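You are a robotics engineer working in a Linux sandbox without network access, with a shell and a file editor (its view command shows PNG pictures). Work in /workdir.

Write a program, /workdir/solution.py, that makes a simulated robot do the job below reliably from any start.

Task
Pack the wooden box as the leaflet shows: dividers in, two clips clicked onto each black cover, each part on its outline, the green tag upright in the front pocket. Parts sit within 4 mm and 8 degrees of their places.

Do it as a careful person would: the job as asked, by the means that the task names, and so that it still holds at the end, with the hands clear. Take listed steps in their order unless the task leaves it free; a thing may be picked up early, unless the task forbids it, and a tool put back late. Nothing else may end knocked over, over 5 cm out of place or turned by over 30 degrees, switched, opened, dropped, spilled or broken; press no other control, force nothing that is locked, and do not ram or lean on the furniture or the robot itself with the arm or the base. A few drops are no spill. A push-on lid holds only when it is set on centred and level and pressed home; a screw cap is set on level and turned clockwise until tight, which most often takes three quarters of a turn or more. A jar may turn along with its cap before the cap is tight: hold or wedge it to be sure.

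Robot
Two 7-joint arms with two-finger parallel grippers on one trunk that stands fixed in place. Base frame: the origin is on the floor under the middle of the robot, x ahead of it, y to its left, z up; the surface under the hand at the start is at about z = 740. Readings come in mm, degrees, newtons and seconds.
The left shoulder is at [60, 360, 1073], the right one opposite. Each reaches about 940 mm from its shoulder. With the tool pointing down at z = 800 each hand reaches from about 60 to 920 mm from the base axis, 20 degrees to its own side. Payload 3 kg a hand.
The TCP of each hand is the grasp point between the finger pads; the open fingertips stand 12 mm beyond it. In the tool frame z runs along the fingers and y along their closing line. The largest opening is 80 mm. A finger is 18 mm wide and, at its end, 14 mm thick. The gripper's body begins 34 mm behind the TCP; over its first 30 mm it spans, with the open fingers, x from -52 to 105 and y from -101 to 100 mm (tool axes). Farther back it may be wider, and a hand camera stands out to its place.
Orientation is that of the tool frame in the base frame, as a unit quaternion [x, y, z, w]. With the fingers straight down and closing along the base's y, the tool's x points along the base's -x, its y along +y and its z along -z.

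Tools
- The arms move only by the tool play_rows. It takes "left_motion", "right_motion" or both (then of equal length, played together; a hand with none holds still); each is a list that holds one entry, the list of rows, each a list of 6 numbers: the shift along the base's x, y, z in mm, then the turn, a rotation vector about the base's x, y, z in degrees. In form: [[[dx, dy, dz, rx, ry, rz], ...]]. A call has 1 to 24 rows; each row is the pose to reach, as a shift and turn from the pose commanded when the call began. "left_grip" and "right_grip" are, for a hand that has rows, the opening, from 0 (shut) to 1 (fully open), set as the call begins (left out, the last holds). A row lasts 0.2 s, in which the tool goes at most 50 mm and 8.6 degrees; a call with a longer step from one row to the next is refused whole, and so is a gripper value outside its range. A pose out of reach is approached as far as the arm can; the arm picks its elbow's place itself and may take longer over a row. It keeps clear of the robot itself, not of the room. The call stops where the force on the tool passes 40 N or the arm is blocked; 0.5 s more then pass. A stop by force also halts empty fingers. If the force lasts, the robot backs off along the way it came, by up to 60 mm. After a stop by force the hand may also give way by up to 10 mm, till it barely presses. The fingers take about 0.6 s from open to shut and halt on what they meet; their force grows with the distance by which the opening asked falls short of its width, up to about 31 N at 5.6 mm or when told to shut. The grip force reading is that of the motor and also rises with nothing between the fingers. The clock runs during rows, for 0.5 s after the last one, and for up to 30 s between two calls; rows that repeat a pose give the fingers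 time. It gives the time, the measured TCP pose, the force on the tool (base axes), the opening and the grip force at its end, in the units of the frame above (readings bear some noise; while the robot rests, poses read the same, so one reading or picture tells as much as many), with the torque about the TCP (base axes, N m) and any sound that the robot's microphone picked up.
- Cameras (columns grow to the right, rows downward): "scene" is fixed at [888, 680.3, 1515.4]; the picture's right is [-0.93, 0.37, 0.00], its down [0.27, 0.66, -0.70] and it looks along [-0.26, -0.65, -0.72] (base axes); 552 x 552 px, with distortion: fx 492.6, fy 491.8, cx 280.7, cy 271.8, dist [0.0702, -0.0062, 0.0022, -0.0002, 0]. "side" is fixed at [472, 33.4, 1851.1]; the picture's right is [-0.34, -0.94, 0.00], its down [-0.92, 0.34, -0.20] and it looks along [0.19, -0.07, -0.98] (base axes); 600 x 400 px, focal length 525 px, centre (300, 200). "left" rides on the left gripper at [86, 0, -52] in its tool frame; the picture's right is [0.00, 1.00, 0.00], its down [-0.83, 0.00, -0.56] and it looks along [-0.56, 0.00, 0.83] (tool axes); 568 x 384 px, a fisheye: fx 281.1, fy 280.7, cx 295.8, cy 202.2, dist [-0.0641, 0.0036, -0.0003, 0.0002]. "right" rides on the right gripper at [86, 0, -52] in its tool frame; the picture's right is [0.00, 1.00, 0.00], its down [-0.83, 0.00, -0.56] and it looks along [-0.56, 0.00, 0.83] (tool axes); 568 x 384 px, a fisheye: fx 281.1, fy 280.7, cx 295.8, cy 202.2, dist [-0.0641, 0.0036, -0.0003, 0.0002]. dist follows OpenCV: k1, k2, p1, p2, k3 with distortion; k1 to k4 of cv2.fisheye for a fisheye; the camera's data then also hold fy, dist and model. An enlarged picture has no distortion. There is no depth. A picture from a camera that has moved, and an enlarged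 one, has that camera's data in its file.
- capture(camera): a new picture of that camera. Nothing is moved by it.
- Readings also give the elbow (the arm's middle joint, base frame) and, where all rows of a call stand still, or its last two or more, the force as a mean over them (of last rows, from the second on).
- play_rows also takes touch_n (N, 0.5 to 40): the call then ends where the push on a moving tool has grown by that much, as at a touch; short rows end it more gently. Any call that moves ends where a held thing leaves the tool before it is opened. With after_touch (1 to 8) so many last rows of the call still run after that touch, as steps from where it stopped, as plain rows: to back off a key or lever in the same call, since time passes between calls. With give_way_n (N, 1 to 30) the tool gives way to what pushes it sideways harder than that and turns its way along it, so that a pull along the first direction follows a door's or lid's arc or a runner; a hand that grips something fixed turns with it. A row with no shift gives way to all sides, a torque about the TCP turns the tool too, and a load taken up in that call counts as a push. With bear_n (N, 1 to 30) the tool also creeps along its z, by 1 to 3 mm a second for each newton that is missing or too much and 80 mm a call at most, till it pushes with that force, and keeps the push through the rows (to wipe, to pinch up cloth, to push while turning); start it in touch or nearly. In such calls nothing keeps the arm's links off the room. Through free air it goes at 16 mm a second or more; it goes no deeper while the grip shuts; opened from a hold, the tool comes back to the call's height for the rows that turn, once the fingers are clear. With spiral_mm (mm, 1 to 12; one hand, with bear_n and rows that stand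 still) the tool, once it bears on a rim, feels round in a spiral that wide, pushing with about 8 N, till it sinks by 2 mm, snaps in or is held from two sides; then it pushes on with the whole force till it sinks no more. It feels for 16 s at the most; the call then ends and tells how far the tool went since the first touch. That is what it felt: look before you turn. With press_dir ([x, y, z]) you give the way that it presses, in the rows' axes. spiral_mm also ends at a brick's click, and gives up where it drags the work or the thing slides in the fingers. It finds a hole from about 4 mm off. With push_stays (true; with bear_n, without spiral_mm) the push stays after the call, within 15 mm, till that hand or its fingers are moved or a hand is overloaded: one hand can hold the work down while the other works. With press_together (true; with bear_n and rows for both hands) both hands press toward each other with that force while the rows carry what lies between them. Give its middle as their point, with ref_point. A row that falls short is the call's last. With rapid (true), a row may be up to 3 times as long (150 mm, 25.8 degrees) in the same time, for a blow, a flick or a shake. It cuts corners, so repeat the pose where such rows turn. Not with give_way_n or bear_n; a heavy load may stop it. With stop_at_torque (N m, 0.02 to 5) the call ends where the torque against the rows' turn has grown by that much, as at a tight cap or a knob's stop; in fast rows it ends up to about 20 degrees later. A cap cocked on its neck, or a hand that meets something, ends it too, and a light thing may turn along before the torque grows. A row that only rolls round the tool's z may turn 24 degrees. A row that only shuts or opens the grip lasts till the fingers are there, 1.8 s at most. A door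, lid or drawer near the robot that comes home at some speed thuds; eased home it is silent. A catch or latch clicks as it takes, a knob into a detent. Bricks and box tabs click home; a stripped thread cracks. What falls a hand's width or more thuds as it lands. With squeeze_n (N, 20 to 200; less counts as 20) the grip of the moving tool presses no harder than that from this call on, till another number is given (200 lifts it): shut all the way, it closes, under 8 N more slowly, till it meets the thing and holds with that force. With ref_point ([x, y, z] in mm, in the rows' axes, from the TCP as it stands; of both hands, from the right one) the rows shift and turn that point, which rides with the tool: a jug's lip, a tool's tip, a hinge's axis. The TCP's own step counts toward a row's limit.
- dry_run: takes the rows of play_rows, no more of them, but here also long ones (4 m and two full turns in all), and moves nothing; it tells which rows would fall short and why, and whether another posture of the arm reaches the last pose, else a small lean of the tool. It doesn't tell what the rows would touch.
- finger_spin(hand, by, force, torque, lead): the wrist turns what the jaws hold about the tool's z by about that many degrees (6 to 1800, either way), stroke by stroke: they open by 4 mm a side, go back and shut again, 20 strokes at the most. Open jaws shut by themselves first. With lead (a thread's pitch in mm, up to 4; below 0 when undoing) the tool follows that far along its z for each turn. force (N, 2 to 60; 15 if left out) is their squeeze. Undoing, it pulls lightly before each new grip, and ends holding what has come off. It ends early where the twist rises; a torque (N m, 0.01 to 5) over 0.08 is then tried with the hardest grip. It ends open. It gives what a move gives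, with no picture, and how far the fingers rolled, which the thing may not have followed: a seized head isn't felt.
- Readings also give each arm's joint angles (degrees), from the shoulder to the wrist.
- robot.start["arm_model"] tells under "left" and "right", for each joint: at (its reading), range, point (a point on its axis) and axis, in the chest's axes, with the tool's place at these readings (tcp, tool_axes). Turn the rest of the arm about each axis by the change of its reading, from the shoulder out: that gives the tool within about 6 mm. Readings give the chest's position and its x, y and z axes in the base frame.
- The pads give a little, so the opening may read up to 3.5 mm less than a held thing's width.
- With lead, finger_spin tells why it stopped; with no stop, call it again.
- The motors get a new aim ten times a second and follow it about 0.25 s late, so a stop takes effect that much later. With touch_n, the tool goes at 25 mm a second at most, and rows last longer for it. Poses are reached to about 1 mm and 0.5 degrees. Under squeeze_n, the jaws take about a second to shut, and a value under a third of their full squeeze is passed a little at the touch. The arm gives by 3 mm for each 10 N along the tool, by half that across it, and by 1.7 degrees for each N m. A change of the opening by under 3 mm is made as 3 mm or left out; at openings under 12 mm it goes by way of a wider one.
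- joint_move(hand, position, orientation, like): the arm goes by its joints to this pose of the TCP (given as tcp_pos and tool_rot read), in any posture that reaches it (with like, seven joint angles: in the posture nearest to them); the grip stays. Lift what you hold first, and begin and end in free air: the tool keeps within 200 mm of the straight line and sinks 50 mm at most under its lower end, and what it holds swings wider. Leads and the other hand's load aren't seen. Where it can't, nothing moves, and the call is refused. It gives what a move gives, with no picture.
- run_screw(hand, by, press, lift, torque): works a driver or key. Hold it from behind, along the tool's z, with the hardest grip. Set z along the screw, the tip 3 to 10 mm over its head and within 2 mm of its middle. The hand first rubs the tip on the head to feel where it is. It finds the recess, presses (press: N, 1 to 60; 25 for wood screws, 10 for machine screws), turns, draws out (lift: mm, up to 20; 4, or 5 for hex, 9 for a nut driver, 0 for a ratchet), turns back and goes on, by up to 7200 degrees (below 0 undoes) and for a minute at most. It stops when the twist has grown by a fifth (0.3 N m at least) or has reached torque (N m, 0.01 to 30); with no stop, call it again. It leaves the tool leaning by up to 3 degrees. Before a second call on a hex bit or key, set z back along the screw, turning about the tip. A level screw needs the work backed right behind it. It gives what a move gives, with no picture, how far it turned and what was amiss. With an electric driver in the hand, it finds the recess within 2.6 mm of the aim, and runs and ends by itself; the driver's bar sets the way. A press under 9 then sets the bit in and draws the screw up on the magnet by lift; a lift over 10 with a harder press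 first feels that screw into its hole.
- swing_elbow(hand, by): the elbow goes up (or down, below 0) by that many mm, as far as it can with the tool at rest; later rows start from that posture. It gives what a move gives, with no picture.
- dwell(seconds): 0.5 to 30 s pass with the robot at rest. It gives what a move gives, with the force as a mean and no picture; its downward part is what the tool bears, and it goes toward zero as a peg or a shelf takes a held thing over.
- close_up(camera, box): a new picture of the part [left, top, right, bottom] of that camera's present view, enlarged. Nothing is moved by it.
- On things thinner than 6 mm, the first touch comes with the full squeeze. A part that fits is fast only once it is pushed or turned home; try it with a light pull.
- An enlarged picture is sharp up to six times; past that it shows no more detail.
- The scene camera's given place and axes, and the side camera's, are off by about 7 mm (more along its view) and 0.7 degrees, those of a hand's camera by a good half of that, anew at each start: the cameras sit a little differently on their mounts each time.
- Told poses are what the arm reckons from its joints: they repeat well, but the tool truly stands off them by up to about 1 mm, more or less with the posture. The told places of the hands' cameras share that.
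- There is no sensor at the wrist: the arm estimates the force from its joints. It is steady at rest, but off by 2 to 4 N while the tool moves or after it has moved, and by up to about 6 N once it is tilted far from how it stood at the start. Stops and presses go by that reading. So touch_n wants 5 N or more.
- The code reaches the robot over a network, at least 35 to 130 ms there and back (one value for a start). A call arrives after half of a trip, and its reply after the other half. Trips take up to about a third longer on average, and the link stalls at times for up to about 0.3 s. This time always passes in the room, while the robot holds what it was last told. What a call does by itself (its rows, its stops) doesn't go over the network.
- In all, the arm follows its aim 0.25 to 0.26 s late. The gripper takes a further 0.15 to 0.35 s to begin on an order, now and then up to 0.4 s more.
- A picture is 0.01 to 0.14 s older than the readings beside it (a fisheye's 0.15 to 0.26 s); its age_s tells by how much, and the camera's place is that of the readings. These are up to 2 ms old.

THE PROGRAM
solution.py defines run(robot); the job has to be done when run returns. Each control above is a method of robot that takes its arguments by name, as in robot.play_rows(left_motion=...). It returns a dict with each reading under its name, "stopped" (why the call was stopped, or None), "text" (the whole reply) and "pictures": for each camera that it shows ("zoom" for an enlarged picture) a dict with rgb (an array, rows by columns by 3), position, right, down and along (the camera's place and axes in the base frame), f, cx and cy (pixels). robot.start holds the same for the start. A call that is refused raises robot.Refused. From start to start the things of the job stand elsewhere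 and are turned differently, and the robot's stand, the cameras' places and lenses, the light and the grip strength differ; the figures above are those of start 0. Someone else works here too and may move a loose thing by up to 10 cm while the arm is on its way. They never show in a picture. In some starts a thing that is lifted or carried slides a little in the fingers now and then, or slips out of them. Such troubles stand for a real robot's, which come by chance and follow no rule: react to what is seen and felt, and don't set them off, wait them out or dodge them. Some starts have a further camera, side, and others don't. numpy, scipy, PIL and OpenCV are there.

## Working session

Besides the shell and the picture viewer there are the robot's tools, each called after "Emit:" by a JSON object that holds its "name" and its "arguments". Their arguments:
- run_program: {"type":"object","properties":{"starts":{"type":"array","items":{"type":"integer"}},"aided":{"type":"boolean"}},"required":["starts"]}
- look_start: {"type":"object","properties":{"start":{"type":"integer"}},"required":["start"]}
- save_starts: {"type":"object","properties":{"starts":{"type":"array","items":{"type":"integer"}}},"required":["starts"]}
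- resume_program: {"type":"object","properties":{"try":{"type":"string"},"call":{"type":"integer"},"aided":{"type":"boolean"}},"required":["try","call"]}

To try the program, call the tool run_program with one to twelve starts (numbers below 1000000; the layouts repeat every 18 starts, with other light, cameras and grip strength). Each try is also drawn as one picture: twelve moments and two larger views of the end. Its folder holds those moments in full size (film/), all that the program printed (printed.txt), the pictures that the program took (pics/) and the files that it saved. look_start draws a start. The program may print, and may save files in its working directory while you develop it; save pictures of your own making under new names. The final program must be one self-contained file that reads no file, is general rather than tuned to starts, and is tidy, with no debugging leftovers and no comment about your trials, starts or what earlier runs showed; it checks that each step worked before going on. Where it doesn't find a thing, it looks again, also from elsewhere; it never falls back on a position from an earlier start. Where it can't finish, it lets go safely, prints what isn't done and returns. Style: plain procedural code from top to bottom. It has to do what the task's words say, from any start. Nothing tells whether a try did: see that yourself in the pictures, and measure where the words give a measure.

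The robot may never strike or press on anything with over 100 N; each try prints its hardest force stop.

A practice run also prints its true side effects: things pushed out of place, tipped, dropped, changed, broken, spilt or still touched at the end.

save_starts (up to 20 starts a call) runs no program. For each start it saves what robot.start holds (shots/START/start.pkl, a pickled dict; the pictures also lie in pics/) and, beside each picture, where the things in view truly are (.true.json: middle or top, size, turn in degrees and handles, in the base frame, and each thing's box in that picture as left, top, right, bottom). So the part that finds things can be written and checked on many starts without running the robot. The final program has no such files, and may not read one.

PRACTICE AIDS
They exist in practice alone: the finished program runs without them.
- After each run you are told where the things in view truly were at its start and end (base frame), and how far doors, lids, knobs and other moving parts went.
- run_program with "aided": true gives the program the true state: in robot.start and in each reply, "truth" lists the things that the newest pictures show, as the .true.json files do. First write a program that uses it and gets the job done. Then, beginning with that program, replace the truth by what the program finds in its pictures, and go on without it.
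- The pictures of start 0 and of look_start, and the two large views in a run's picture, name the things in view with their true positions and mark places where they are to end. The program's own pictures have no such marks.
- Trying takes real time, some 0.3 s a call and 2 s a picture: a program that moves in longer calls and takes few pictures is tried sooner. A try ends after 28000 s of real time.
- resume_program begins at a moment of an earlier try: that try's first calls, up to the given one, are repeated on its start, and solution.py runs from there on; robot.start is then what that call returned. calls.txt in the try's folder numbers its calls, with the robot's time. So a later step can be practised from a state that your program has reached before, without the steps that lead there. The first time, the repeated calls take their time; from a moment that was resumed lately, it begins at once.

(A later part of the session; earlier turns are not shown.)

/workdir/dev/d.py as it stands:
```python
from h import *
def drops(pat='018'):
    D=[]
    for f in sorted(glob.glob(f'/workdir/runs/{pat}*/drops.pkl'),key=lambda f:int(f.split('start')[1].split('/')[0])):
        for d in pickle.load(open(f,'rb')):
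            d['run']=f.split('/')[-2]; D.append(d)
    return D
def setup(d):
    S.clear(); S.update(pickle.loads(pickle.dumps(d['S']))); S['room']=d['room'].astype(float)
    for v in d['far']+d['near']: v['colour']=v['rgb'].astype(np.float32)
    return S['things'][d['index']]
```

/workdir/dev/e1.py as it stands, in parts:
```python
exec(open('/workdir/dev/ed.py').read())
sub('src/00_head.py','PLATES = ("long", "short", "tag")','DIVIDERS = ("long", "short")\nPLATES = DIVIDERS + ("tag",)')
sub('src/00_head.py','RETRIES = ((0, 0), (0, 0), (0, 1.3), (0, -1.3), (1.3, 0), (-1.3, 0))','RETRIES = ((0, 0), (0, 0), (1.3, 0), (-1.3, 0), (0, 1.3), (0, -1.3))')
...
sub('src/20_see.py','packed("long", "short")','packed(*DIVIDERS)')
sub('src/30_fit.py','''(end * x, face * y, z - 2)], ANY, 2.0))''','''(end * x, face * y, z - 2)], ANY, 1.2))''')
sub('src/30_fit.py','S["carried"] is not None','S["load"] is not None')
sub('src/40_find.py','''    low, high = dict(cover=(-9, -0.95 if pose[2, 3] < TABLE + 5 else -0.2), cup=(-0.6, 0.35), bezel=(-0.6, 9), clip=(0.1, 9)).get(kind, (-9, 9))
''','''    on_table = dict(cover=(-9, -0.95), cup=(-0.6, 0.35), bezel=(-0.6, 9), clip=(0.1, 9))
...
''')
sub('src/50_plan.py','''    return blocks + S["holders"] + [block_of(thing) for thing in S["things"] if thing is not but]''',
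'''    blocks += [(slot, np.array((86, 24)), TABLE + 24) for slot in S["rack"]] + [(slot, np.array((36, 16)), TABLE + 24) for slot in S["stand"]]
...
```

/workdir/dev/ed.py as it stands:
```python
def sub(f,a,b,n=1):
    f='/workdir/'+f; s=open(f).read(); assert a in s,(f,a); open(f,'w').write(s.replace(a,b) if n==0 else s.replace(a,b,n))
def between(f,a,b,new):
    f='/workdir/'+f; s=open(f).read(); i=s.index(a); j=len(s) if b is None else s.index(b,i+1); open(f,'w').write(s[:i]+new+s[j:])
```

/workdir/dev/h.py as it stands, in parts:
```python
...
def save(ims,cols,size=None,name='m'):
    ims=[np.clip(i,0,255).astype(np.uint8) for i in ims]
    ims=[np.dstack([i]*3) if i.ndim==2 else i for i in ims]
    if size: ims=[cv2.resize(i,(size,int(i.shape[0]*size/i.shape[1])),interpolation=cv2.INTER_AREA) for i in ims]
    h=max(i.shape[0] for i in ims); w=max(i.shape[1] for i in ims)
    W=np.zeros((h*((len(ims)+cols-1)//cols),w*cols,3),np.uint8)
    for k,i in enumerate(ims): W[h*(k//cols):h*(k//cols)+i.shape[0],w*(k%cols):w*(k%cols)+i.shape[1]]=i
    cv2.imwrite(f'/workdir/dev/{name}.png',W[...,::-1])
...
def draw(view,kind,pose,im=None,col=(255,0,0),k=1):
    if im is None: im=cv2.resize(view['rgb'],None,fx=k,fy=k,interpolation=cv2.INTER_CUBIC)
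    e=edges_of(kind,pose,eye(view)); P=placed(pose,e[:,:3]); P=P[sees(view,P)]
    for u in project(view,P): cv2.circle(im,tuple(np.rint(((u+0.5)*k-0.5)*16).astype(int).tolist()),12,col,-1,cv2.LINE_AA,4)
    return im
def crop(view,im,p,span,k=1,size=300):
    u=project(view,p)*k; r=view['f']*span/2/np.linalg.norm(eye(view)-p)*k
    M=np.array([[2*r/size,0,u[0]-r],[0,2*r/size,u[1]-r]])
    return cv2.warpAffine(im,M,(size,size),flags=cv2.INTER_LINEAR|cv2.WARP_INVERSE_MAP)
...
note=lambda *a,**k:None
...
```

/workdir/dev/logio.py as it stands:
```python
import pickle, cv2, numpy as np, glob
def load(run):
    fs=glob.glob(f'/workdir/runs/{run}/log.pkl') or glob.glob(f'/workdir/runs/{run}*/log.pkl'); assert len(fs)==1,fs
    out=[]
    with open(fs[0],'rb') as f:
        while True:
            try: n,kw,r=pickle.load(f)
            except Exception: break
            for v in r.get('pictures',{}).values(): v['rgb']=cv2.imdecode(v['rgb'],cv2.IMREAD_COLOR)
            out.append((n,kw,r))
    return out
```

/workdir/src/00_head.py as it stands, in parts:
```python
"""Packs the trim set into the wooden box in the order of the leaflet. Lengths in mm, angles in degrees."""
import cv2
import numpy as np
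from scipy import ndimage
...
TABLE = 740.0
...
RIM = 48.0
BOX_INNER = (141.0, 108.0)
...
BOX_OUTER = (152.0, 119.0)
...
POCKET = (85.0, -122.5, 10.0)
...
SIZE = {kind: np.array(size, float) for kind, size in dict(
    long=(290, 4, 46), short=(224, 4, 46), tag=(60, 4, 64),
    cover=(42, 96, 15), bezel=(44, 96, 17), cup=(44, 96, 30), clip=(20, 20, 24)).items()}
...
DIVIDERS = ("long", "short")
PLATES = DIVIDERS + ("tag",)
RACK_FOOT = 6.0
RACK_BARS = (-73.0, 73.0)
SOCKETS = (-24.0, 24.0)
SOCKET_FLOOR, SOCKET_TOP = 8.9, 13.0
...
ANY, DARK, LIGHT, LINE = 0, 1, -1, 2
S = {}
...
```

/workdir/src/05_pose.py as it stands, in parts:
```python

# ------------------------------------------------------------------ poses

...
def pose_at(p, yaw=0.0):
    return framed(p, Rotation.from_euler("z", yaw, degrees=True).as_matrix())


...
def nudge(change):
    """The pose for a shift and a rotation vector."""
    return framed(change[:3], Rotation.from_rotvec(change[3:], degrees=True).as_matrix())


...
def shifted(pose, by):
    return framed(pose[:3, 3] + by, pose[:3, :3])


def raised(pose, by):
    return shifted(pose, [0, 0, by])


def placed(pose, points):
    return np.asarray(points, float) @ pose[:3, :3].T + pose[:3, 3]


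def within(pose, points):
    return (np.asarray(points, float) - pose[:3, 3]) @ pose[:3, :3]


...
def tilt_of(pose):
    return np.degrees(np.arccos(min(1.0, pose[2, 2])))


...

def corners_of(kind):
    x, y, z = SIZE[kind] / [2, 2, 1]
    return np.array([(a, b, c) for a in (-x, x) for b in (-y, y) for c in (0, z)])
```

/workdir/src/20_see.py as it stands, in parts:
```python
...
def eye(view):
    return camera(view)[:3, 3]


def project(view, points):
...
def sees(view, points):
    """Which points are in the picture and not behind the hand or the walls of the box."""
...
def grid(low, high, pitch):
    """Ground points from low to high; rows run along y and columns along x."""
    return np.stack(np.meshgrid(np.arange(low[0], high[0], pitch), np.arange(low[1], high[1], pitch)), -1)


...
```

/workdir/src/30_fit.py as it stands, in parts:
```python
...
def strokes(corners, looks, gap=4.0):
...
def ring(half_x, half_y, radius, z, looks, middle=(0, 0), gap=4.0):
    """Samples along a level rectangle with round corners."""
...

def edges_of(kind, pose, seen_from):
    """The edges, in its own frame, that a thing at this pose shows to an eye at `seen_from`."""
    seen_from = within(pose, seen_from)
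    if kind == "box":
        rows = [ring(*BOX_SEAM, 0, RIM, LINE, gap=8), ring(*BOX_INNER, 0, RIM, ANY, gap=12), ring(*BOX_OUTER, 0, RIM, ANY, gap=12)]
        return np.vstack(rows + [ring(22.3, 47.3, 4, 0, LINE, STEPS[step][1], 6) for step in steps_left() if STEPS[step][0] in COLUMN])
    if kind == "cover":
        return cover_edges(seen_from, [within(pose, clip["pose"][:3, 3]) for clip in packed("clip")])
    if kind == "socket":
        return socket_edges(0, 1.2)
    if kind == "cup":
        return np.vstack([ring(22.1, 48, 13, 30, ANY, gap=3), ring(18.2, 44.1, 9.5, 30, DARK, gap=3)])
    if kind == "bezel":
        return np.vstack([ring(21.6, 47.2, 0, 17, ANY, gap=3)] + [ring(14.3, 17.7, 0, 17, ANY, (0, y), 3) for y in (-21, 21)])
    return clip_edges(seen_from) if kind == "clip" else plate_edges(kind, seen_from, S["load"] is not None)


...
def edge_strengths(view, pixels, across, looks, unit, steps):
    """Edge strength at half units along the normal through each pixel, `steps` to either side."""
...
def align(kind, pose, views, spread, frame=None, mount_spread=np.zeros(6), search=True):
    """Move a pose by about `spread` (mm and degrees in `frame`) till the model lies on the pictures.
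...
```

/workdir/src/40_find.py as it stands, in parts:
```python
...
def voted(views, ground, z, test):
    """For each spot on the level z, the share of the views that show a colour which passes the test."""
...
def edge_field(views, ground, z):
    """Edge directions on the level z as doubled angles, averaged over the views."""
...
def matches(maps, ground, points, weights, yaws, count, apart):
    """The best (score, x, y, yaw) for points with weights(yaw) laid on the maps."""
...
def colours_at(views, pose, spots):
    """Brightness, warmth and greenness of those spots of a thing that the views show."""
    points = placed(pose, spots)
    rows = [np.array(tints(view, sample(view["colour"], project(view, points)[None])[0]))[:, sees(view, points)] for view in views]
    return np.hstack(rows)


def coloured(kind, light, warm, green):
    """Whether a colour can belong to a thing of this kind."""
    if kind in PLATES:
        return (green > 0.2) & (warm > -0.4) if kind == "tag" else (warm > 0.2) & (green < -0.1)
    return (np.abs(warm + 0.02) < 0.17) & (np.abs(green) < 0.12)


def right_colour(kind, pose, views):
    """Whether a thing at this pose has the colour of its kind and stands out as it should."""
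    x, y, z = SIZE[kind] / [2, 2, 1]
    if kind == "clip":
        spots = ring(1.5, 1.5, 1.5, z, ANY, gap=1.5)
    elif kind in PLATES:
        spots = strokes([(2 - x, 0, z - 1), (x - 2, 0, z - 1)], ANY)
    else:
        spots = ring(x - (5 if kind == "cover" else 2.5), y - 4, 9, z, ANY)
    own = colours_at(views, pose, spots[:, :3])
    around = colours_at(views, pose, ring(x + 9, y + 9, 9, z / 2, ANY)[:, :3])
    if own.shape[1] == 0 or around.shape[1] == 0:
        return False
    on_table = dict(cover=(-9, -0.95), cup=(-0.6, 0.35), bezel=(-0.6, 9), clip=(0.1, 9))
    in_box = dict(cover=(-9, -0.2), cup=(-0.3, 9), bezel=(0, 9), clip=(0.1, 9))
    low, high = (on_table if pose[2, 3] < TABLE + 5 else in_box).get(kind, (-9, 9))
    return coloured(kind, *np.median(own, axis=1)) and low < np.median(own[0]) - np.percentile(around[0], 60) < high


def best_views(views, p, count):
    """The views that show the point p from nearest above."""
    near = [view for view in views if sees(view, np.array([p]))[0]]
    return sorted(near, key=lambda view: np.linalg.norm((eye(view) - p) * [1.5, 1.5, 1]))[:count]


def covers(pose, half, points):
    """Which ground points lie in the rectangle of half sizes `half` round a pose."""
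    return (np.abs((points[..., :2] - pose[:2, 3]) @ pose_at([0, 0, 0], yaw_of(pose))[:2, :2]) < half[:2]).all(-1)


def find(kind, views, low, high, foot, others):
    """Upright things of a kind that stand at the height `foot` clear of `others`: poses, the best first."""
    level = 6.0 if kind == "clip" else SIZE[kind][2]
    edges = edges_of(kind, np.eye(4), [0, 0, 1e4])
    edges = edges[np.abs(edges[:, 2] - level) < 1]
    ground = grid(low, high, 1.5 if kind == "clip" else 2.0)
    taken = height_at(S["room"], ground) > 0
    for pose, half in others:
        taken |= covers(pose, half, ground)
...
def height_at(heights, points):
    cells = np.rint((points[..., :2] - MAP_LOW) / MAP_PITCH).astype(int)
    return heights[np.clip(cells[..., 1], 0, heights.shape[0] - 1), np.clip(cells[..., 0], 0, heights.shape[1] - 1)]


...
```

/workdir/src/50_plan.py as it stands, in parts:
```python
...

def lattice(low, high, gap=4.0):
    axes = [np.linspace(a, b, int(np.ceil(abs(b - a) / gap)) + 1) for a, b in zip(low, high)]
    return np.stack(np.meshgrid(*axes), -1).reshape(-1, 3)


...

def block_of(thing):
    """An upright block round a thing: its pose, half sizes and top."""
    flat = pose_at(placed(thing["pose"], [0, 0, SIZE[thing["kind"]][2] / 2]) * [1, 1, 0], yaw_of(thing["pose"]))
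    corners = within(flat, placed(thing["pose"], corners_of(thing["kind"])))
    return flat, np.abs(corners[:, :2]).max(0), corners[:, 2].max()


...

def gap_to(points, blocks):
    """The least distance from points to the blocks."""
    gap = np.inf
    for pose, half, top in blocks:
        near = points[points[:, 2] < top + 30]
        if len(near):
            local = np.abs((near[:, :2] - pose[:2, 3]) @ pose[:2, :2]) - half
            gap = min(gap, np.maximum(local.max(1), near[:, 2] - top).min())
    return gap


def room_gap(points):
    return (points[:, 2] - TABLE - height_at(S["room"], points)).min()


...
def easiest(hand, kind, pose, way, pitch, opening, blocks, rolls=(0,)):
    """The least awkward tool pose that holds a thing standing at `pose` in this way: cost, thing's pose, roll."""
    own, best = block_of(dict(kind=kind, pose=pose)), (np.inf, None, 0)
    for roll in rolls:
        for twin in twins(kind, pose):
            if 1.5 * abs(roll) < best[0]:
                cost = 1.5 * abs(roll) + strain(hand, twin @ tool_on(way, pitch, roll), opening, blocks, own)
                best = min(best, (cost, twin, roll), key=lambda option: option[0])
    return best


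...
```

View /workdir/dev/m.png

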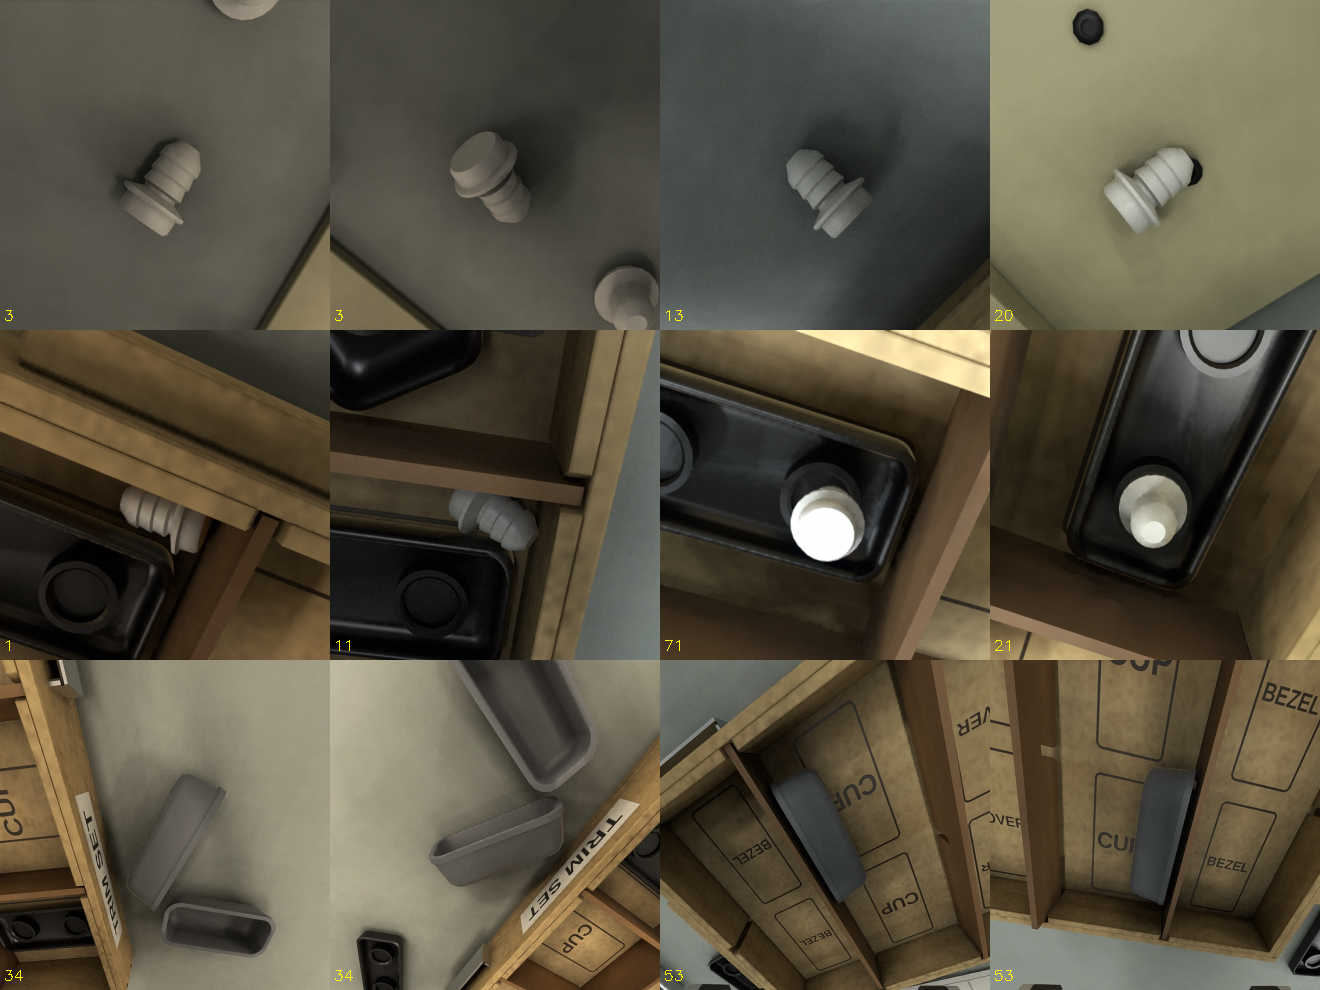

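View /workdir/dev/m2.png

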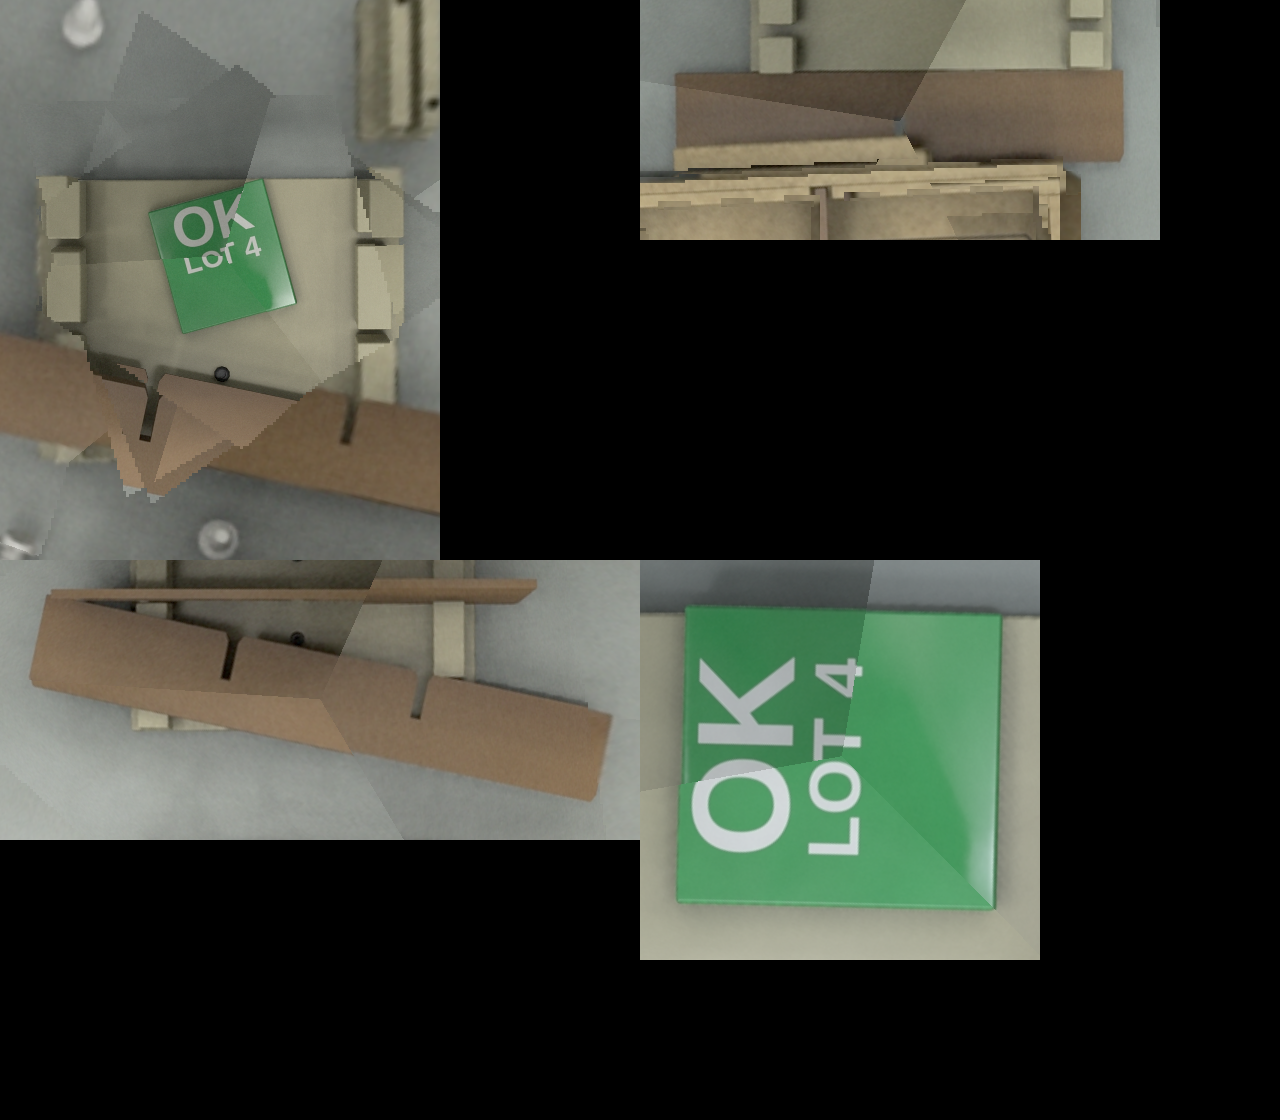

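```bash
cd /workdir && cat > /tmp/e.py <<'E'
import sys; sys.path.insert(0,'/workdir/dev')
from ed import *
sub('src/00_head.py','''RACK_FOOT = 6.0
''','''NOTCHES = dict(long=[(-48, 24, 43), (48, 24, 43)], short=[(0, 3, 22)], tag=[])

# The convex pieces of the other things, each spanned by level rings: half width, half length, corner radius, height.
PIECES = dict(
    cover=[[(20.6, 47.3, 8.5, 0), (21, 47.9, 8.1, 14)]],
    bezel=[[(21.6, 47.2, 2, 0), (21.6, 47.2, 2, 17)]],
    cup=[[(15, 41, 7, 0), (19, 45, 10, 4), (22.1, 48, 13, 27), (22.1, 48, 13, 30)]],
    clip=[[(r, r, r, z) for r, z in piece] for piece in (((7.4, 0), (8, 1), (8, 4)), ((9.8, 4.6), (9.8, 6)), ((5.8, 9), (5.9, 19.5), (3, 24)))])

# The ways in which things come to rest, as turns from upright about their own x and y.
UPRIGHT, FLAT, UPTURNED, CUP_SIDE, CLIP_SIDE = (0, 0), (90, 0), (0, 180), (0, 84), (0, 105)
RESTS = dict(long=[FLAT], short=[FLAT], tag=[FLAT], cover=[UPTURNED], bezel=[], cup=[CUP_SIDE, UPTURNED], clip=[CLIP_SIDE, UPTURNED])

RACK_FOOT = 6.0
''')
sub('src/05_pose.py','''def corners_of(kind):''','''def lying(rest):
    return nudge([0, 0, 0, *rest, 0])


def middle_of(kind, pose):
    return placed(pose, [0, 0, SIZE[kind][2] / 2])


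def level_frame(kind, pose):
    """A level frame at a thing's middle, turned as its length lies."""
    axis = 0 if kind in PLATES else 2 if kind == "clip" and 30 < tilt_of(pose) < 150 else 1
    return pose_at(middle_of(kind, pose), np.degrees(np.arctan2(pose[1, axis], pose[0, axis])) - 90 * (axis == 1))


def lattice(low, high, gap=4.0):
    axes = [np.linspace(a, b, int(np.ceil(abs(b - a) / gap)) + 1) for a, b in zip(low, high)]
    return np.stack(np.meshgrid(*axes), -1).reshape(-1, 3)


def corners_of(kind):''')
between('src/50_plan.py','def lattice(','BODY = ','')
sub('src/30_fit.py','''def edges_of(kind, pose, seen_from):
    """The edges, in its own frame, that a thing at this pose shows to an eye at `seen_from`."""
    seen_from = within(pose, seen_from)
''','''@functools.cache
def pieces_of(kind):
    """Points on the skin of each convex piece of a thing."""
    if kind in PLATES:
        return [lattice(corners_of(kind)[0], corners_of(kind)[-1], 8)]
    return [np.vstack([ring(*level, ANY, gap=2)[:, :3] for level in piece]) for piece in PIECES[kind]]


def outline_edges(kind, seen_from):
    """The outline of a thing from any side, with the notches of a divider and the mouth of a cup."""
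    axes = np.linalg.svd(seen_from[None])[2][[1, 2, 0]].T
    axes[:, 2] = seen_from / np.linalg.norm(seen_from)
    axes[:, 1] = np.cross(axes[:, 2], axes[:, 0])

    def flat(points):
        rays = (seen_from - points) @ axes
        return (-100 * rays[:, :2] / rays[:, 2:]).astype(np.float32)

    hulls = [piece[cv2.convexHull(flat(piece), returnPoints=False)[:, 0]] for piece in pieces_of(kind)]
    rows = []
    for hull in hulls:
        edges = strokes(np.vstack([hull, hull[:1]]), dict(clip=LIGHT, cover=DARK).get(kind, ANY), SIZE[kind].max() ** 0.5 / 3.5)
        free = [all(cv2.pointPolygonTest(flat(other), spot.tolist(), False) < 0 for other in hulls if other is not hull) for spot in flat(edges[:, :3])]
        rows.append(edges[free])
    face = 2 * np.sign(seen_from[1])
    rows += [strokes([(x + side, face, low), (x + side, face, high)], ANY, 2) for x, low, high in NOTCHES.get(kind, []) for side in (-2.5, 2.5)]
    if kind == "cup" and seen_from[2] > 60:
        rows.append(ring(18.2, 44.1, 9.5, 30, DARK, gap=3))
    return np.vstack(rows)


def edges_of(kind, pose, seen_from):
    """The edges, in its own frame, that a thing at this pose shows to an eye at `seen_from`."""
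    seen_from = within(pose, seen_from)
    if tilt_of(pose) > 45:
        return outline_edges(kind, seen_from)
''')
sub('src/00_head.py','import cv2\n','import functools\n\nimport cv2\n')
sub('src/05_pose.py','np.arccos(min(1.0, pose[2, 2]))','np.arccos(np.clip(pose[2, 2], -1, 1))')
between('src/40_find.py','def right_colour(','def best_views(','''def right_colour(kind, pose, views):
    """Whether a thing at this pose has the colour of its kind and stands out as it should."""
    x, y, z = SIZE[kind] / [2, 2, 1]
    if tilt_of(pose) > 45:
        spots = lattice((-x / 3, -y / 3, z / 4), (x / 3, y / 3, z * 0.75), z / 8)
    elif kind == "clip":
        spots = ring(1.5, 1.5, 1.5, z, ANY, gap=1.5)
    elif kind in PLATES:
        spots = strokes([(2 - x, 0, z - 1), (x - 2, 0, z - 1)], ANY)
    else:
        spots = ring(x - (5 if kind == "cover" else 2.5), y - 4, 9, z, ANY)
    own = colours_at(views, pose, spots[:, :3])
    frame, half, _ = block_of(kind, pose)
    around = colours_at(views, frame, ring(*(half + 9), 9, 0, ANY)[:, :3])
    if own.shape[1] == 0 or around.shape[1] == 0:
        return False
    on_table = dict(cover=(-9, -0.95), cup=(-0.6, 0.35), bezel=(-0.6, 9), clip=(0.1, 9))
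    elsewhere = dict(cover=(-9, -0.2), cup=(-0.7, 9), bezel=(0, 9), clip=(0, 9))
    low, high = (on_table if pose[2, 3] < TABLE + 5 and tilt_of(pose) < 5 else elsewhere).get(kind, (-9, 9))
    return coloured(kind, *np.median(own, axis=1)) and low < np.median(own[0]) - np.percentile(around[0], 60) < high


''')
between('src/40_find.py','def find(','# -------------','''def rough_poses(kind, rest, views, ground, foot, taken):
    """Scores and poses for a thing that rests in this way at the height `foot`, by its edges and colour from above."""
    start = raised(lying(rest), -placed(lying(rest), np.vstack(pieces_of(kind)))[:, 2].min())
    start = shifted(start, middle_of(kind, start) * [-1, -1, 0])
    edges = edges_of(kind, start, [0, 0, 1e4])
    points, along = placed(start, edges[:, :3]), edges[:, 3:6] @ start[:3, :3].T
    level, standing_plate = np.median(points[:, 2]), kind in PLATES and rest == UPRIGHT
    near = np.abs(points[:, 2] - level) < 12
    points, doubled = points[near, :2], 2 * np.arctan2(along[near, 1], along[near, 0])
    colour = voted(views, ground, foot + level - 8 * standing_plate, lambda *tint: coloured(kind, *tint))
    maps = np.dstack([edge_field(views, ground, foot + level), cv2.dilate(colour, np.ones((3, 3)))]).astype(np.float32) * ~taken[..., None]
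    beyond = np.array([(side * (SIZE[kind][0] / 2 + d), 0) for side in (-1, 1) for d in (10, 16, 22, 28) if standing_plate]).reshape(-1, 2)

    def weights(yaw):
        angles = doubled + np.radians(2 * yaw)
        return np.vstack([np.c_[-np.cos(angles), -np.sin(angles), np.ones(len(points))] / len(points), np.tile([0, 0, -0.05], (len(beyond), 1))])

    yaws = np.arange(0, 180 if rest in (UPRIGHT, UPTURNED) else 360, 180 if kind == "clip" and rest != CLIP_SIDE else 450 / SIZE[kind].max())
    return [(score, pose_at([x, y, foot], yaw) @ start)
            for score, x, y, yaw in matches(maps, ground, np.vstack([points, beyond]), weights, yaws, 8, 18)]


def search_ground(kind, low, high, others):
    """A grid between two corners, and which of its points are under the totes, the leaflet or `others`."""
    ground = grid(low, high, 1.5 if kind == "clip" else 2.0)
    taken = height_at(S["room"], ground) > 0
    for pose, half in others:
        taken |= covers(pose, half, ground)
    return ground, taken


def find(kind, views, low, high, foot, others):
    """Upright things of a kind that stand at the height `foot` clear of `others`: poses, the best first."""
    ground, taken = search_ground(kind, low, high, others)
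    found = []
    for score, rough in rough_poses(kind, UPRIGHT, views, ground, foot, taken):
        near = best_views(views, placed(rough, [0, 0, SIZE[kind][2]]), 2)
        if score > 1.3 and near:
            spread = [8 if kind in PLATES else 2.5, 2.5, 0, 0, 0, 0 if kind == "clip" else 150 / SIZE[kind].max()]
            pose, quality, _ = max((align(kind, rough, [view], spread) for view in near), key=lambda fit: fit[1] * fit[2])
            if score + quality > 2 and right_colour(kind, pose, near):
                found.append((2 * score + quality, pose))
    return [pose for _, pose in sorted(found, key=lambda candidate: -candidate[0])]


def fit_freely(kind, pose, views):
    """Fit a thing that may lean in any way: its pose and the share of its visible edges that were found."""
    lean = min(14, 1200 / SIZE[kind].max())
    for share in (1, 0.5, 0.2):
        spread = share * np.array([4, 4, 6, *((14, lean) if kind in PLATES else (lean, 14)), lean / 2])
        pose, quality, shown = align(kind, pose, views, spread, level_frame(kind, pose))
    return pose, quality * min(1, shown / 0.3)


def find_anyhow(thing, views, low, high):
    """Poses, however turned and high, in which the views show a thing between two corners: qualities and poses, the best first."""
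    kind, blocks = thing["kind"], obstacles(but=thing)
    alike = [other for other in S["things"] if other is not thing and (other["kind"] == kind or {kind, other["kind"]} <= set(DIVIDERS))]
    others = [block_of(other["kind"], other["pose"]) for other in alike] + (box_walls() if kind in DIVIDERS else [])
    ground, taken = search_ground(kind, low - SIZE[kind].max() / 2, high + SIZE[kind].max() / 2, [(pose, half + 2) for pose, half, _ in others])
    found = []
    for rest in [UPRIGHT] + RESTS[kind]:
        rough = [option for foot in TABLE + np.arange(0, 70, 8) for option in rough_poses(kind, rest, views, ground, foot, taken)]
        tried = []
        for score, pose in sorted(rough, key=lambda option: -option[0]):
            middle = middle_of(kind, pose)
            if len(tried) < 5 and score > 0.8 and all(np.linalg.norm(middle - other) > 12 for other in tried):
                tried.append(middle)
                near = best_views(views, middle, 3)
                pose, quality = fit_freely(kind, pose, near) if near else (pose, 0)
                note("anyhow", rest, score, middle, quality, middle_of(kind, pose), tilt_of(pose), depth_in(kind, pose, blocks), right_colour(kind, pose, near) if near else None)
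                if quality > 0.3 and -14 < depth_in(kind, pose, blocks) < 8 and right_colour(kind, pose, near):
                    found.append((quality, pose))
    return sorted(found, key=lambda option: -option[0])


''')
between('src/50_plan.py','def block_of(','def gap_to(','''def block_of(kind, pose):
    """An upright block round a thing: its frame, half sizes and top."""
    frame, points = level_frame(kind, pose), placed(pose, np.vstack(pieces_of(kind)))
    return frame, np.abs(within(frame, points)[:, :2]).max(0), points[:, 2].max()


def blocks_at(pose, parts):
    """Upright blocks for parts, each a middle, half sizes and a top in the frame `pose`."""
    return [(pose @ pose_at([*middle, 0]), np.array(half, float), pose[2, 3] + top) for middle, half, top in parts]


def box_walls():
    (inner_x, inner_y), (outer_x, outer_y) = BOX_INNER, BOX_OUTER
    parts = [(POCKET[:2], (34, 6), 33)]
    for side in (-1, 1):
        parts += [((side * (inner_x + outer_x) / 2, 0), ((outer_x - inner_x) / 2, outer_y), RIM),
                  ((0, side * (inner_y + outer_y) / 2), (outer_x, (outer_y - inner_y) / 2), RIM),
                  ((side * (outer_x + 6), 0), (7, 65), RIM - 8)]
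    return blocks_at(S["box"], parts)


def obstacles(but=None):
    """Upright blocks for the box, the holders and every thing except one."""
    if S["box"] is None:
        return []
    blocks = box_walls() + blocks_at(S["box"], [((0, 0), BOX_OUTER, 0)])
    for slot, half in zip(S["rack"], (21, 30, 30)):
        blocks += blocks_at(slot, [((0, 0), (90, half), 0)] + [((x, 0), (9, half), RACK_BAR_TOP) for x in RACK_BARS])
    for slot in S["stand"]:
        blocks += blocks_at(slot, [((0, 0), (34, 21), 0), ((0, 0), (34, 12), RACK_BAR_TOP)])
    return blocks + [block_of(thing["kind"], thing["pose"]) for thing in S["things"] if but is None or (thing is not but and thing["on"] is not but)]


''')
sub('src/50_plan.py','''def room_gap(''','''def depth_in(kind, pose, blocks):
    """How far a thing at this pose stands clear of the table and the blocks; below 0 it would be in them."""
    points = placed(pose, np.vstack(pieces_of(kind)))
    return min(gap_to(points, blocks), points[:, 2].min() - TABLE)


def room_gap(''')
sub('src/50_plan.py','block_of(dict(kind=kind, pose=pose))','block_of(kind, pose)')
sub('src/00_head.py','RACK_BARS = (-73.0, 73.0)\n','RACK_BARS, RACK_BAR_TOP = (-73.5, 73.5), 14.5\n')
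E
python /tmp/e.py; cd dev; cat > t10.py <<'E'
from d import *
import h,d as dm
from multiprocessing import Pool
D=drops()
def one(i):
    d=D[i]; thing=setup(d); k=d['kind']; c=np.array(d['t']['centre']); t0=time.time(); out='%d %s tilt %d z %d:'%(i,k,d['t']['tilt'],c[2]); log=[]
    h.note=lambda *a,**kw: log.append(' '.join(str(np.round(x,2)) if isinstance(x,(float,np.ndarray)) else str(x) for x in a[1:]))
    p=d['p'][:2]; p=c[:2]+np.clip(p-c[:2],-140,140)
    res={}
    for name,V,m,r in(('far',d['far'],p,170),('near',d['near'],c[:2]+4,20)):
        if len(sys.argv)>2 and name not in sys.argv[2]: continue
        F=h.find_anyhow(thing,V,m-r,m+r); res[name]=F
        E=[np.linalg.norm(middle_of(k,P)-c) for q,P in F]
        rank=[j for j,e in enumerate(E) if e<20]
        out+=' %s rank %s'%(name,rank[:1])+(' q%.2f e%.1f tilt%d'%(F[rank[0]][0],E[rank[0]],tilt_of(F[rank[0]][1])) if rank else '')
        wrong=[q for (q,P),e in zip(F,E) if e>=20 or abs(tilt_of(P)-d['t']['tilt'])>25]
        out+=' wrong %.2f |'%max(wrong,default=0)
        bad=not F or E[0]>(20 if name=='far' else 3) or (name=='near' and (abs(tilt_of(F[0][1])-d['t']['tilt'])>8 or F[0][0]<0.55))
        if bad: out+='BAD'
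    if 'v' in sys.argv[-1]: out+=' true '+str(c)+'\n  '+'\n  '.join(log)
    return out+' %.0fs'%(time.time()-t0),res
if __name__=='__main__':
    cv2.setNumThreads(1)
    I=eval(sys.argv[1]); R={}
    with Pool(2) as P:
        for i,(o,res) in zip(I,P.imap(one,I)):
            R[i]=res
            if 'BAD' in o or len(I)<25: print(o,flush=True)
    pickle.dump(R,open('/tmp/res.pkl','wb'))
E
OMP_NUM_THREADS=1 python t10.py "[3,20,1,11,71,21,34,53,10,66,69,18,47,81,9,48,62,56,76,54]"
```

```text
3 clip tilt 105 z 748: far rank [2] q0.48 e3.9 tilt94 wrong 0.52 |BAD near rank [0] q0.71 e0.7 tilt106 wrong 0.31 | 12s
20 clip tilt 105 z 754: far rank [0] q0.58 e1.0 tilt117 wrong 0.48 | near rank [0] q0.48 e1.7 tilt102 wrong 0.30 |BAD 9s
1 clip tilt 105 z 758: far rank [] wrong 0.55 |BAD near rank [0] q0.55 e1.0 tilt107 wrong 0.42 |BAD 12s
11 clip tilt 65 z 762: far rank [] wrong 0.56 |BAD near rank [0] q0.46 e11.0 tilt160 wrong 0.46 |BAD 12s
71 clip tilt 177 z 771: far rank [0] q0.85 e1.8 tilt164 wrong 0.75 | near rank [0] q0.93 e1.0 tilt177 wrong 0.69 | 12s
21 clip tilt 0 z 772: far rank [0] q0.94 e8.2 tilt159 wrong 0.94 | near rank [0] q0.54 e0.5 tilt1 wrong 0.41 |BAD 12s
34 cup tilt 84 z 759: far rank [] wrong 0.00 |BAD near rank [0] q0.42 e2.0 tilt86 wrong 0.32 |BAD 21s
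53 cup tilt 84 z 769: far rank [] wrong 0.31 |BAD near rank [0] q0.45 e3.6 tilt98 wrong 0.40 |BAD 20s
10 cover tilt 28 z 781: far rank [0] q0.52 e6.8 tilt158 wrong 0.52 | near rank [0] q0.56 e5.2 tilt152 wrong 0.56 |BAD 14s
66 cup tilt 34 z 787: far rank [0] q0.68 e2.6 tilt33 wrong 0.56 | near rank [0] q0.73 e0.7 tilt33 wrong 0.45 | 23s
69 cover tilt 0 z 805: far rank [0] q0.65 e1.6 tilt178 wrong 0.65 | near rank [1] q0.63 e3.9 tilt174 wrong 0.77 |BAD 14s
18 tag tilt 90 z 753: far rank [0] q0.76 e2.4 tilt106 wrong 0.44 | near rank [0] q0.74 e0.8 tilt90 wrong 0.34 | 12s
47 tag tilt 90 z 748: far rank [0] q0.92 e2.1 tilt90 wrong 0.61 | near rank [0] q0.70 e0.3 tilt89 wrong 0.34 | 12s
81 tag tilt 91 z 813: far rank [0] q0.86 e1.3 tilt93 wrong 0.50 | near rank [0] q0.84 e0.6 tilt88 wrong 0.38 | 12s
9 tag tilt 0 z 830: far rank [0] q0.73 e1.5 tilt0 wrong 0.47 | near rank [0] q0.71 e0.9 tilt0 wrong 0.54 | 10s
48 long tilt 90 z 762: far rank [0] q0.86 e2.3 tilt96 wrong 0.53 | near rank [0] q0.82 e0.5 tilt87 wrong 0.62 | 76s
62 short tilt 90 z 742: far rank [] wrong 0.82 |BAD near rank [5] q0.55 e1.5 tilt88 wrong 0.93 |BAD 45s
56 short tilt 0 z 783: far rank [2] q0.77 e1.2 tilt0 wrong 0.93 |BAD near rank [0] q0.89 e1.4 tilt0 wrong 0.53 | 48s
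76 short tilt 8 z 806: far rank [] wrong 0.65 |BAD near rank [] wrong 0.87 |BAD 49s
54 bezel tilt 0 z 758: far rank [0] q0.81 e3.0 tilt1 wrong 0.00 | near rank [0] q0.50 e1.2 tilt3 wrong 0.33 |BAD 8s
```

```bash
cd /workdir/dev && cat > t11.py <<'E'
from d import *
D=drops(); R=pickle.load(open('/tmp/res.pkl','rb')); ims=[]; which=sys.argv[2] if len(sys.argv)>2 else 'near'
for i in eval(sys.argv[1]):
    d=D[i]; setup(d); k=d['kind']; F=R[i][which]; c=np.array(d['t']['centre'])
    for v in d[which]:
        im=cv2.resize(v['rgb'],None,fx=2,fy=2,interpolation=cv2.INTER_CUBIC); im=(255*(im/255)**0.75).astype(np.uint8)
        if F: draw(v,k,F[0][1],im,k=2)
        im=crop(v,im,c,SIZE[k].max()*1.3+20 if which=='near' else 350,k=2,size=int(sys.argv[3]) if len(sys.argv)>3 else 250); cv2.putText(im,'%d %.2f'%(i,F[0][0] if F else 0),(3,14),0,0.5,(255,255,0)); ims.append(im)
save(ims,6)
E
python t11.py "[34,53,20,21,11,54,62,76]"
```

```text
(no output)
```

View /workdir/dev/m.png

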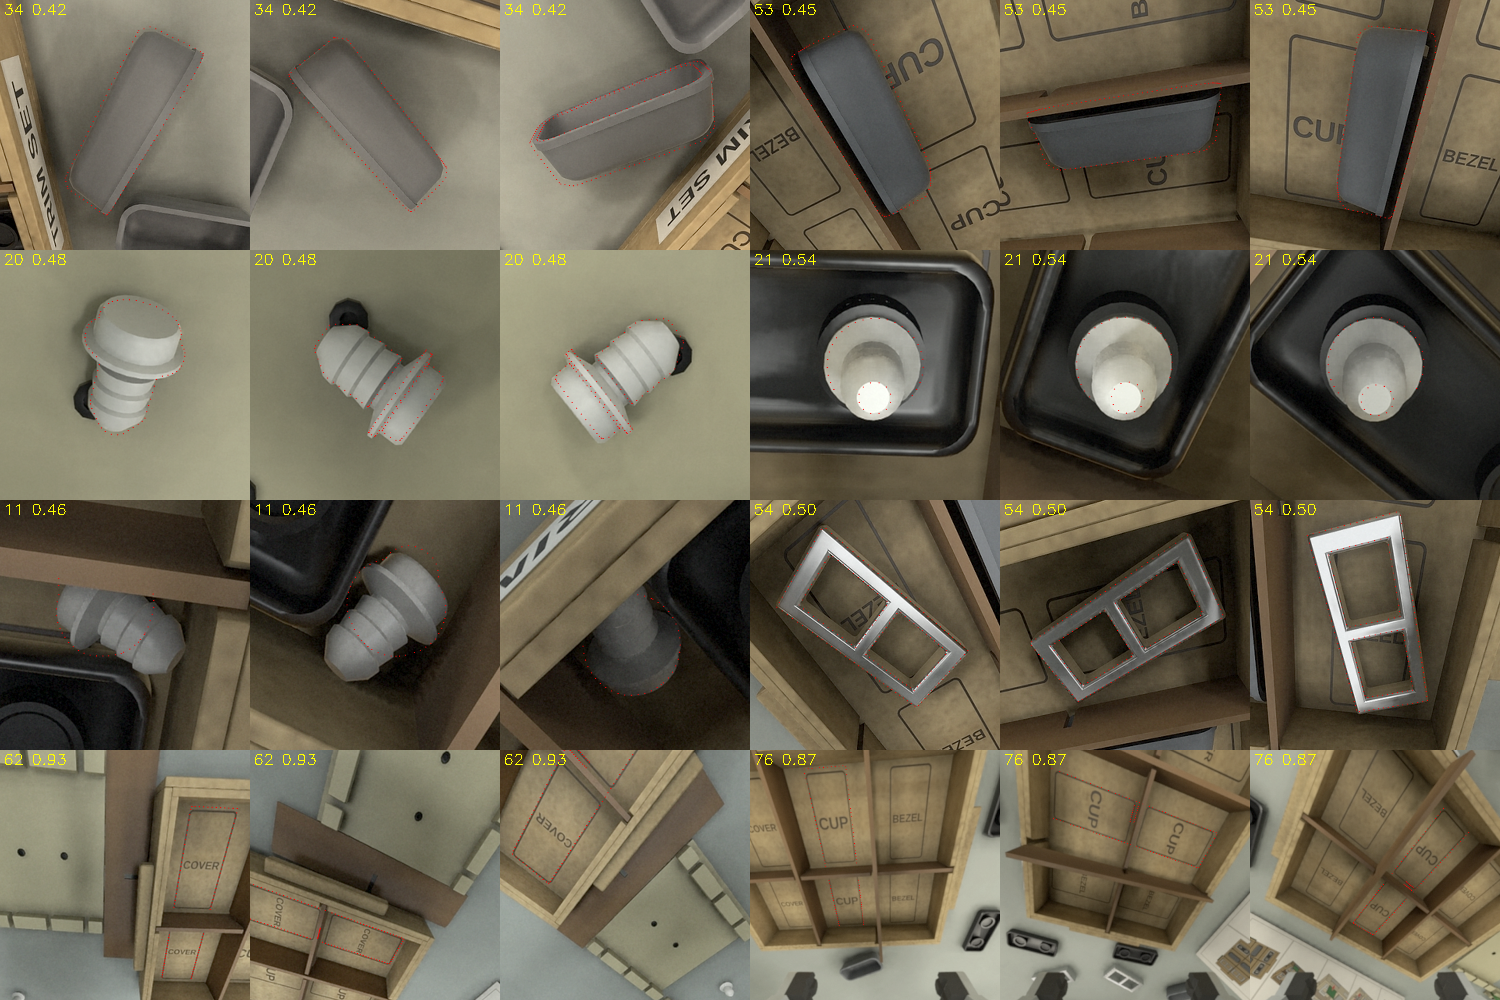

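```bash
cd /workdir/dev && cat > t12.py <<'E'
from d import *
import h
D=drops(); R=pickle.load(open('/tmp/res.pkl','rb'))
def strength(k,pose,V):
    tot=[]
    for v in V:
        e=edges_of(k,pose,eye(v)); e=e[sees(v,placed(pose,e[:,:3]))]
        P=placed(pose,e[:,:3]); u=project(v,P); al=project(v,placed(pose,e[:,:3]+0.05*e[:,3:6]))-u
        ac=al[:,::-1]*[-1,1]/(np.linalg.norm(al,axis=1)[:,None]+1e-9); unit=np.maximum(1,v['f']/np.linalg.norm(P-eye(v),axis=1)/2.5)
        s=edge_strengths(v,u,ac,e[:,6],unit,2)[:,2]; tot.append(s/(s+0.12))
    return np.concatenate(tot).mean()
def tune(k,idx,x0,make,steps):
    P={i:R[i]['near'][0][1] for i in idx}
    if k=='cup':
        for i in idx:
            d=D[i]; setup(d); P[i]=P[i]
    def score(x,refit=False):
        PIECES[k]=make(x); pieces_of.cache_clear(); s=0
        for i in idx:
            setup(D[i]); p,q,_=align(k,P[i],D[i]['near'],[1,1,1,3,3,2],level_frame(k,P[i]),search=refit)
            if refit: P[i]=p; print(i,round(q,2),middle_of(k,p)-D[i]['t']['centre'],round(tilt_of(p)),end='; ')
            s+=strength(k,p,D[i]['near'])
        return s/len(idx)
    x=np.array(x0,float)
    for st in steps:
        score(x,True); best=score(x)
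        for j in range(len(x)):
            for sg in(-1,1):
                while True:
                    y=x.copy(); y[j]+=sg*st; s=score(y)
                    if s>best+1e-4: best,x=s,y
                    else: break
        print(k,round(best,3),x)
    score(x,True)
if sys.argv[1]=='cup':
    tune('cup',[34,53],[15,41,7,18,44,10,4,21.5,47.5,13,25],lambda x:[[(x[0],x[1],x[2],0),(x[3],x[4],x[5],x[6]),(x[7],x[8],x[9],x[10]),(x[7],x[8],x[9],30)]],[1,1,0.5,0.5])
else:
    tune('clip',[3,20,1,71],[7.4,8,1,4,9.8,4.6,6,5.8,9,5.9,19.5,3],lambda x:[[(r,r,r,z) for r,z in p] for p in(((x[0],0),(x[1],x[2]),(x[1],x[3])),((x[4],x[5]),(x[4],x[6])),((x[7],x[8]),(x[9],x[10]),(x[11],24)))],[0.6,0.3,0.3])
E
export OMP_NUM_THREADS=1; python t12.py cup > /tmp/a & python t12.py clip > /tmp/b; wait; tail -2 /tmp/a; echo; tail -2 /tmp/b; echo
python - <<'E'
from d import *
D=drops(); C={}
def add(n,V,pose,spots):
    for v in V:
        c=colours_at([v],pose,spots)
        if c.shape[1]>3: C.setdefault(n,[]).append(np.median(c,axis=1))
for d in D:
    me=setup(d); V=d['far']
    add('floor',V,S['box'],lattice((-130,-100,0),(130,100,0),25)); add('rim',V,S['box'],ring(149,116,0,48,0)[:,:3])
    add('rack',V,S['rack'][2],lattice((-50,-20,0),(50,20,0),10))
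    for t in S['things']:
        if t is me or t.get('gone'): continue
        k=t['kind']; x,y,z=SIZE[k]/[2,2,1]
        if k in DIVIDERS: add('divider',V,t['pose'],lattice((-x+20,0,z-1),(x-20,0,z-1),7))
        if k=='cup': add('cup',V,t['pose'],ring(20,46,11,30,0)[:,:3]); add('table',V,t['pose'],ring(45,70,11,0,0)[:,:3])
        if k=='bezel': add('bezel',V,t['pose'],ring(18,43,0,17,0)[:,:3])
        if k=='cover': add('cover',V,t['pose'],ring(14,40,5,10,0)[:,:3])
        if k=='clip': add('clip',V,t['pose'],lattice((-2,-2,8),(2,2,18)))
for n,c in C.items():
    c=np.array(c); print(n,len(c),*[np.percentile(a,[2,15,50,85,98]) for a in(c[:,0],c[:,1],c[:,2])],np.percentile(c[:,2]+0.33*c[:,1],[2,15,50,85,98]))
E
```

```text
34 0.55 [0.93 0.68 1.47] 86; 53 0.62 [-0.19 -0.48  4.72] 95; cup 0.483 [11.5 38.   7.  12.  44.  10.   3.5 23.  47.5 15.5 25.5]
34 0.59 [0.93 0.69 1.44] 86; 53 0.63 [-0.22 -0.44  4.82] 95; 
3 0.82 [ 0.35 -0.15  0.08] 104; 20 0.63 [ 0.14 -0.26 -0.99] 103; 1 0.67 [-0.57  0.28  0.76] 105; 71 0.93 [ 0.02 -0.65  0.97] 179; clip 0.686 [ 7.4  8.   0.7  3.7  9.8  5.5  6.6  5.2  8.4  5.9 19.5  2.7]
3 0.83 [ 0.32 -0.14  0.01] 104; 20 0.64 [ 0.16 -0.24 -1.01] 103; 1 0.69 [-0.57  0.27  0.81] 105; 71 0.92 [ 0.04 -0.66  0.99] 179; 
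floor 246 [-0.72 -0.56 -0.39 -0.26 -0.12] [0.4  0.43 0.45 0.46 0.48] [-0.2  -0.19 -0.19 -0.18 -0.17] [-0.05 -0.04 -0.04 -0.04 -0.03]
rim 246 [-0.16 -0.07  0.05  0.15  0.2 ] [0.37 0.4  0.43 0.45 0.46] [-0.18 -0.18 -0.17 -0.16 -0.15] [-0.04 -0.03 -0.03 -0.03 -0.02]
rack 230 [-0.89 -0.15  0.06  0.18  0.28] [0.22 0.25 0.27 0.28 0.67] [-0.31 -0.08 -0.08 -0.07 -0.07] [-0.09  0.01  0.01  0.01  0.02]
divider 611 [-0.81 -0.62 -0.44 -0.28 -0.15] [0.38 0.43 0.49 0.54 0.61] [-0.3  -0.27 -0.25 -0.24 -0.22] [-0.11 -0.1  -0.1  -0.09 -0.07]
bezel 259 [-0.44 -0.3   0.09  0.55  0.8 ] [-0.09 -0.04 -0.03 -0.01  0.03] [-0.05 -0.03 -0.02 -0.01  0.  ] [-0.05 -0.04 -0.03 -0.02 -0.01]
cup 224 [-0.45 -0.32 -0.12  0.07  0.18] [-0.09 -0.07 -0.06 -0.05 -0.04] [-0.01 -0.01 -0.01 -0.    0.  ] [-0.04 -0.03 -0.03 -0.02 -0.02]
table 281 [-0.19 -0.08  0.08  0.19  0.32] [-0.04 -0.02 -0.01 -0.    0.  ] [-0.   -0.    0.    0.    0.01] [-0.01 -0.01 -0.    0.    0.  ]
clip 256 [0.03 0.17 0.28 0.35 0.44] [0.01 0.02 0.03 0.04 0.05] [-0.05 -0.04 -0.04 -0.03 -0.03] [-0.03 -0.03 -0.03 -0.02 -0.02]
cover 281 [-2.04 -1.74 -1.39 -0.97 -0.63] [-0.05 -0.03 -0.01  0.03  0.31] [-0.16 -0.06 -0.04 -0.03 -0.02] [-0.08 -0.05 -0.04 -0.03 -0.03]
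```

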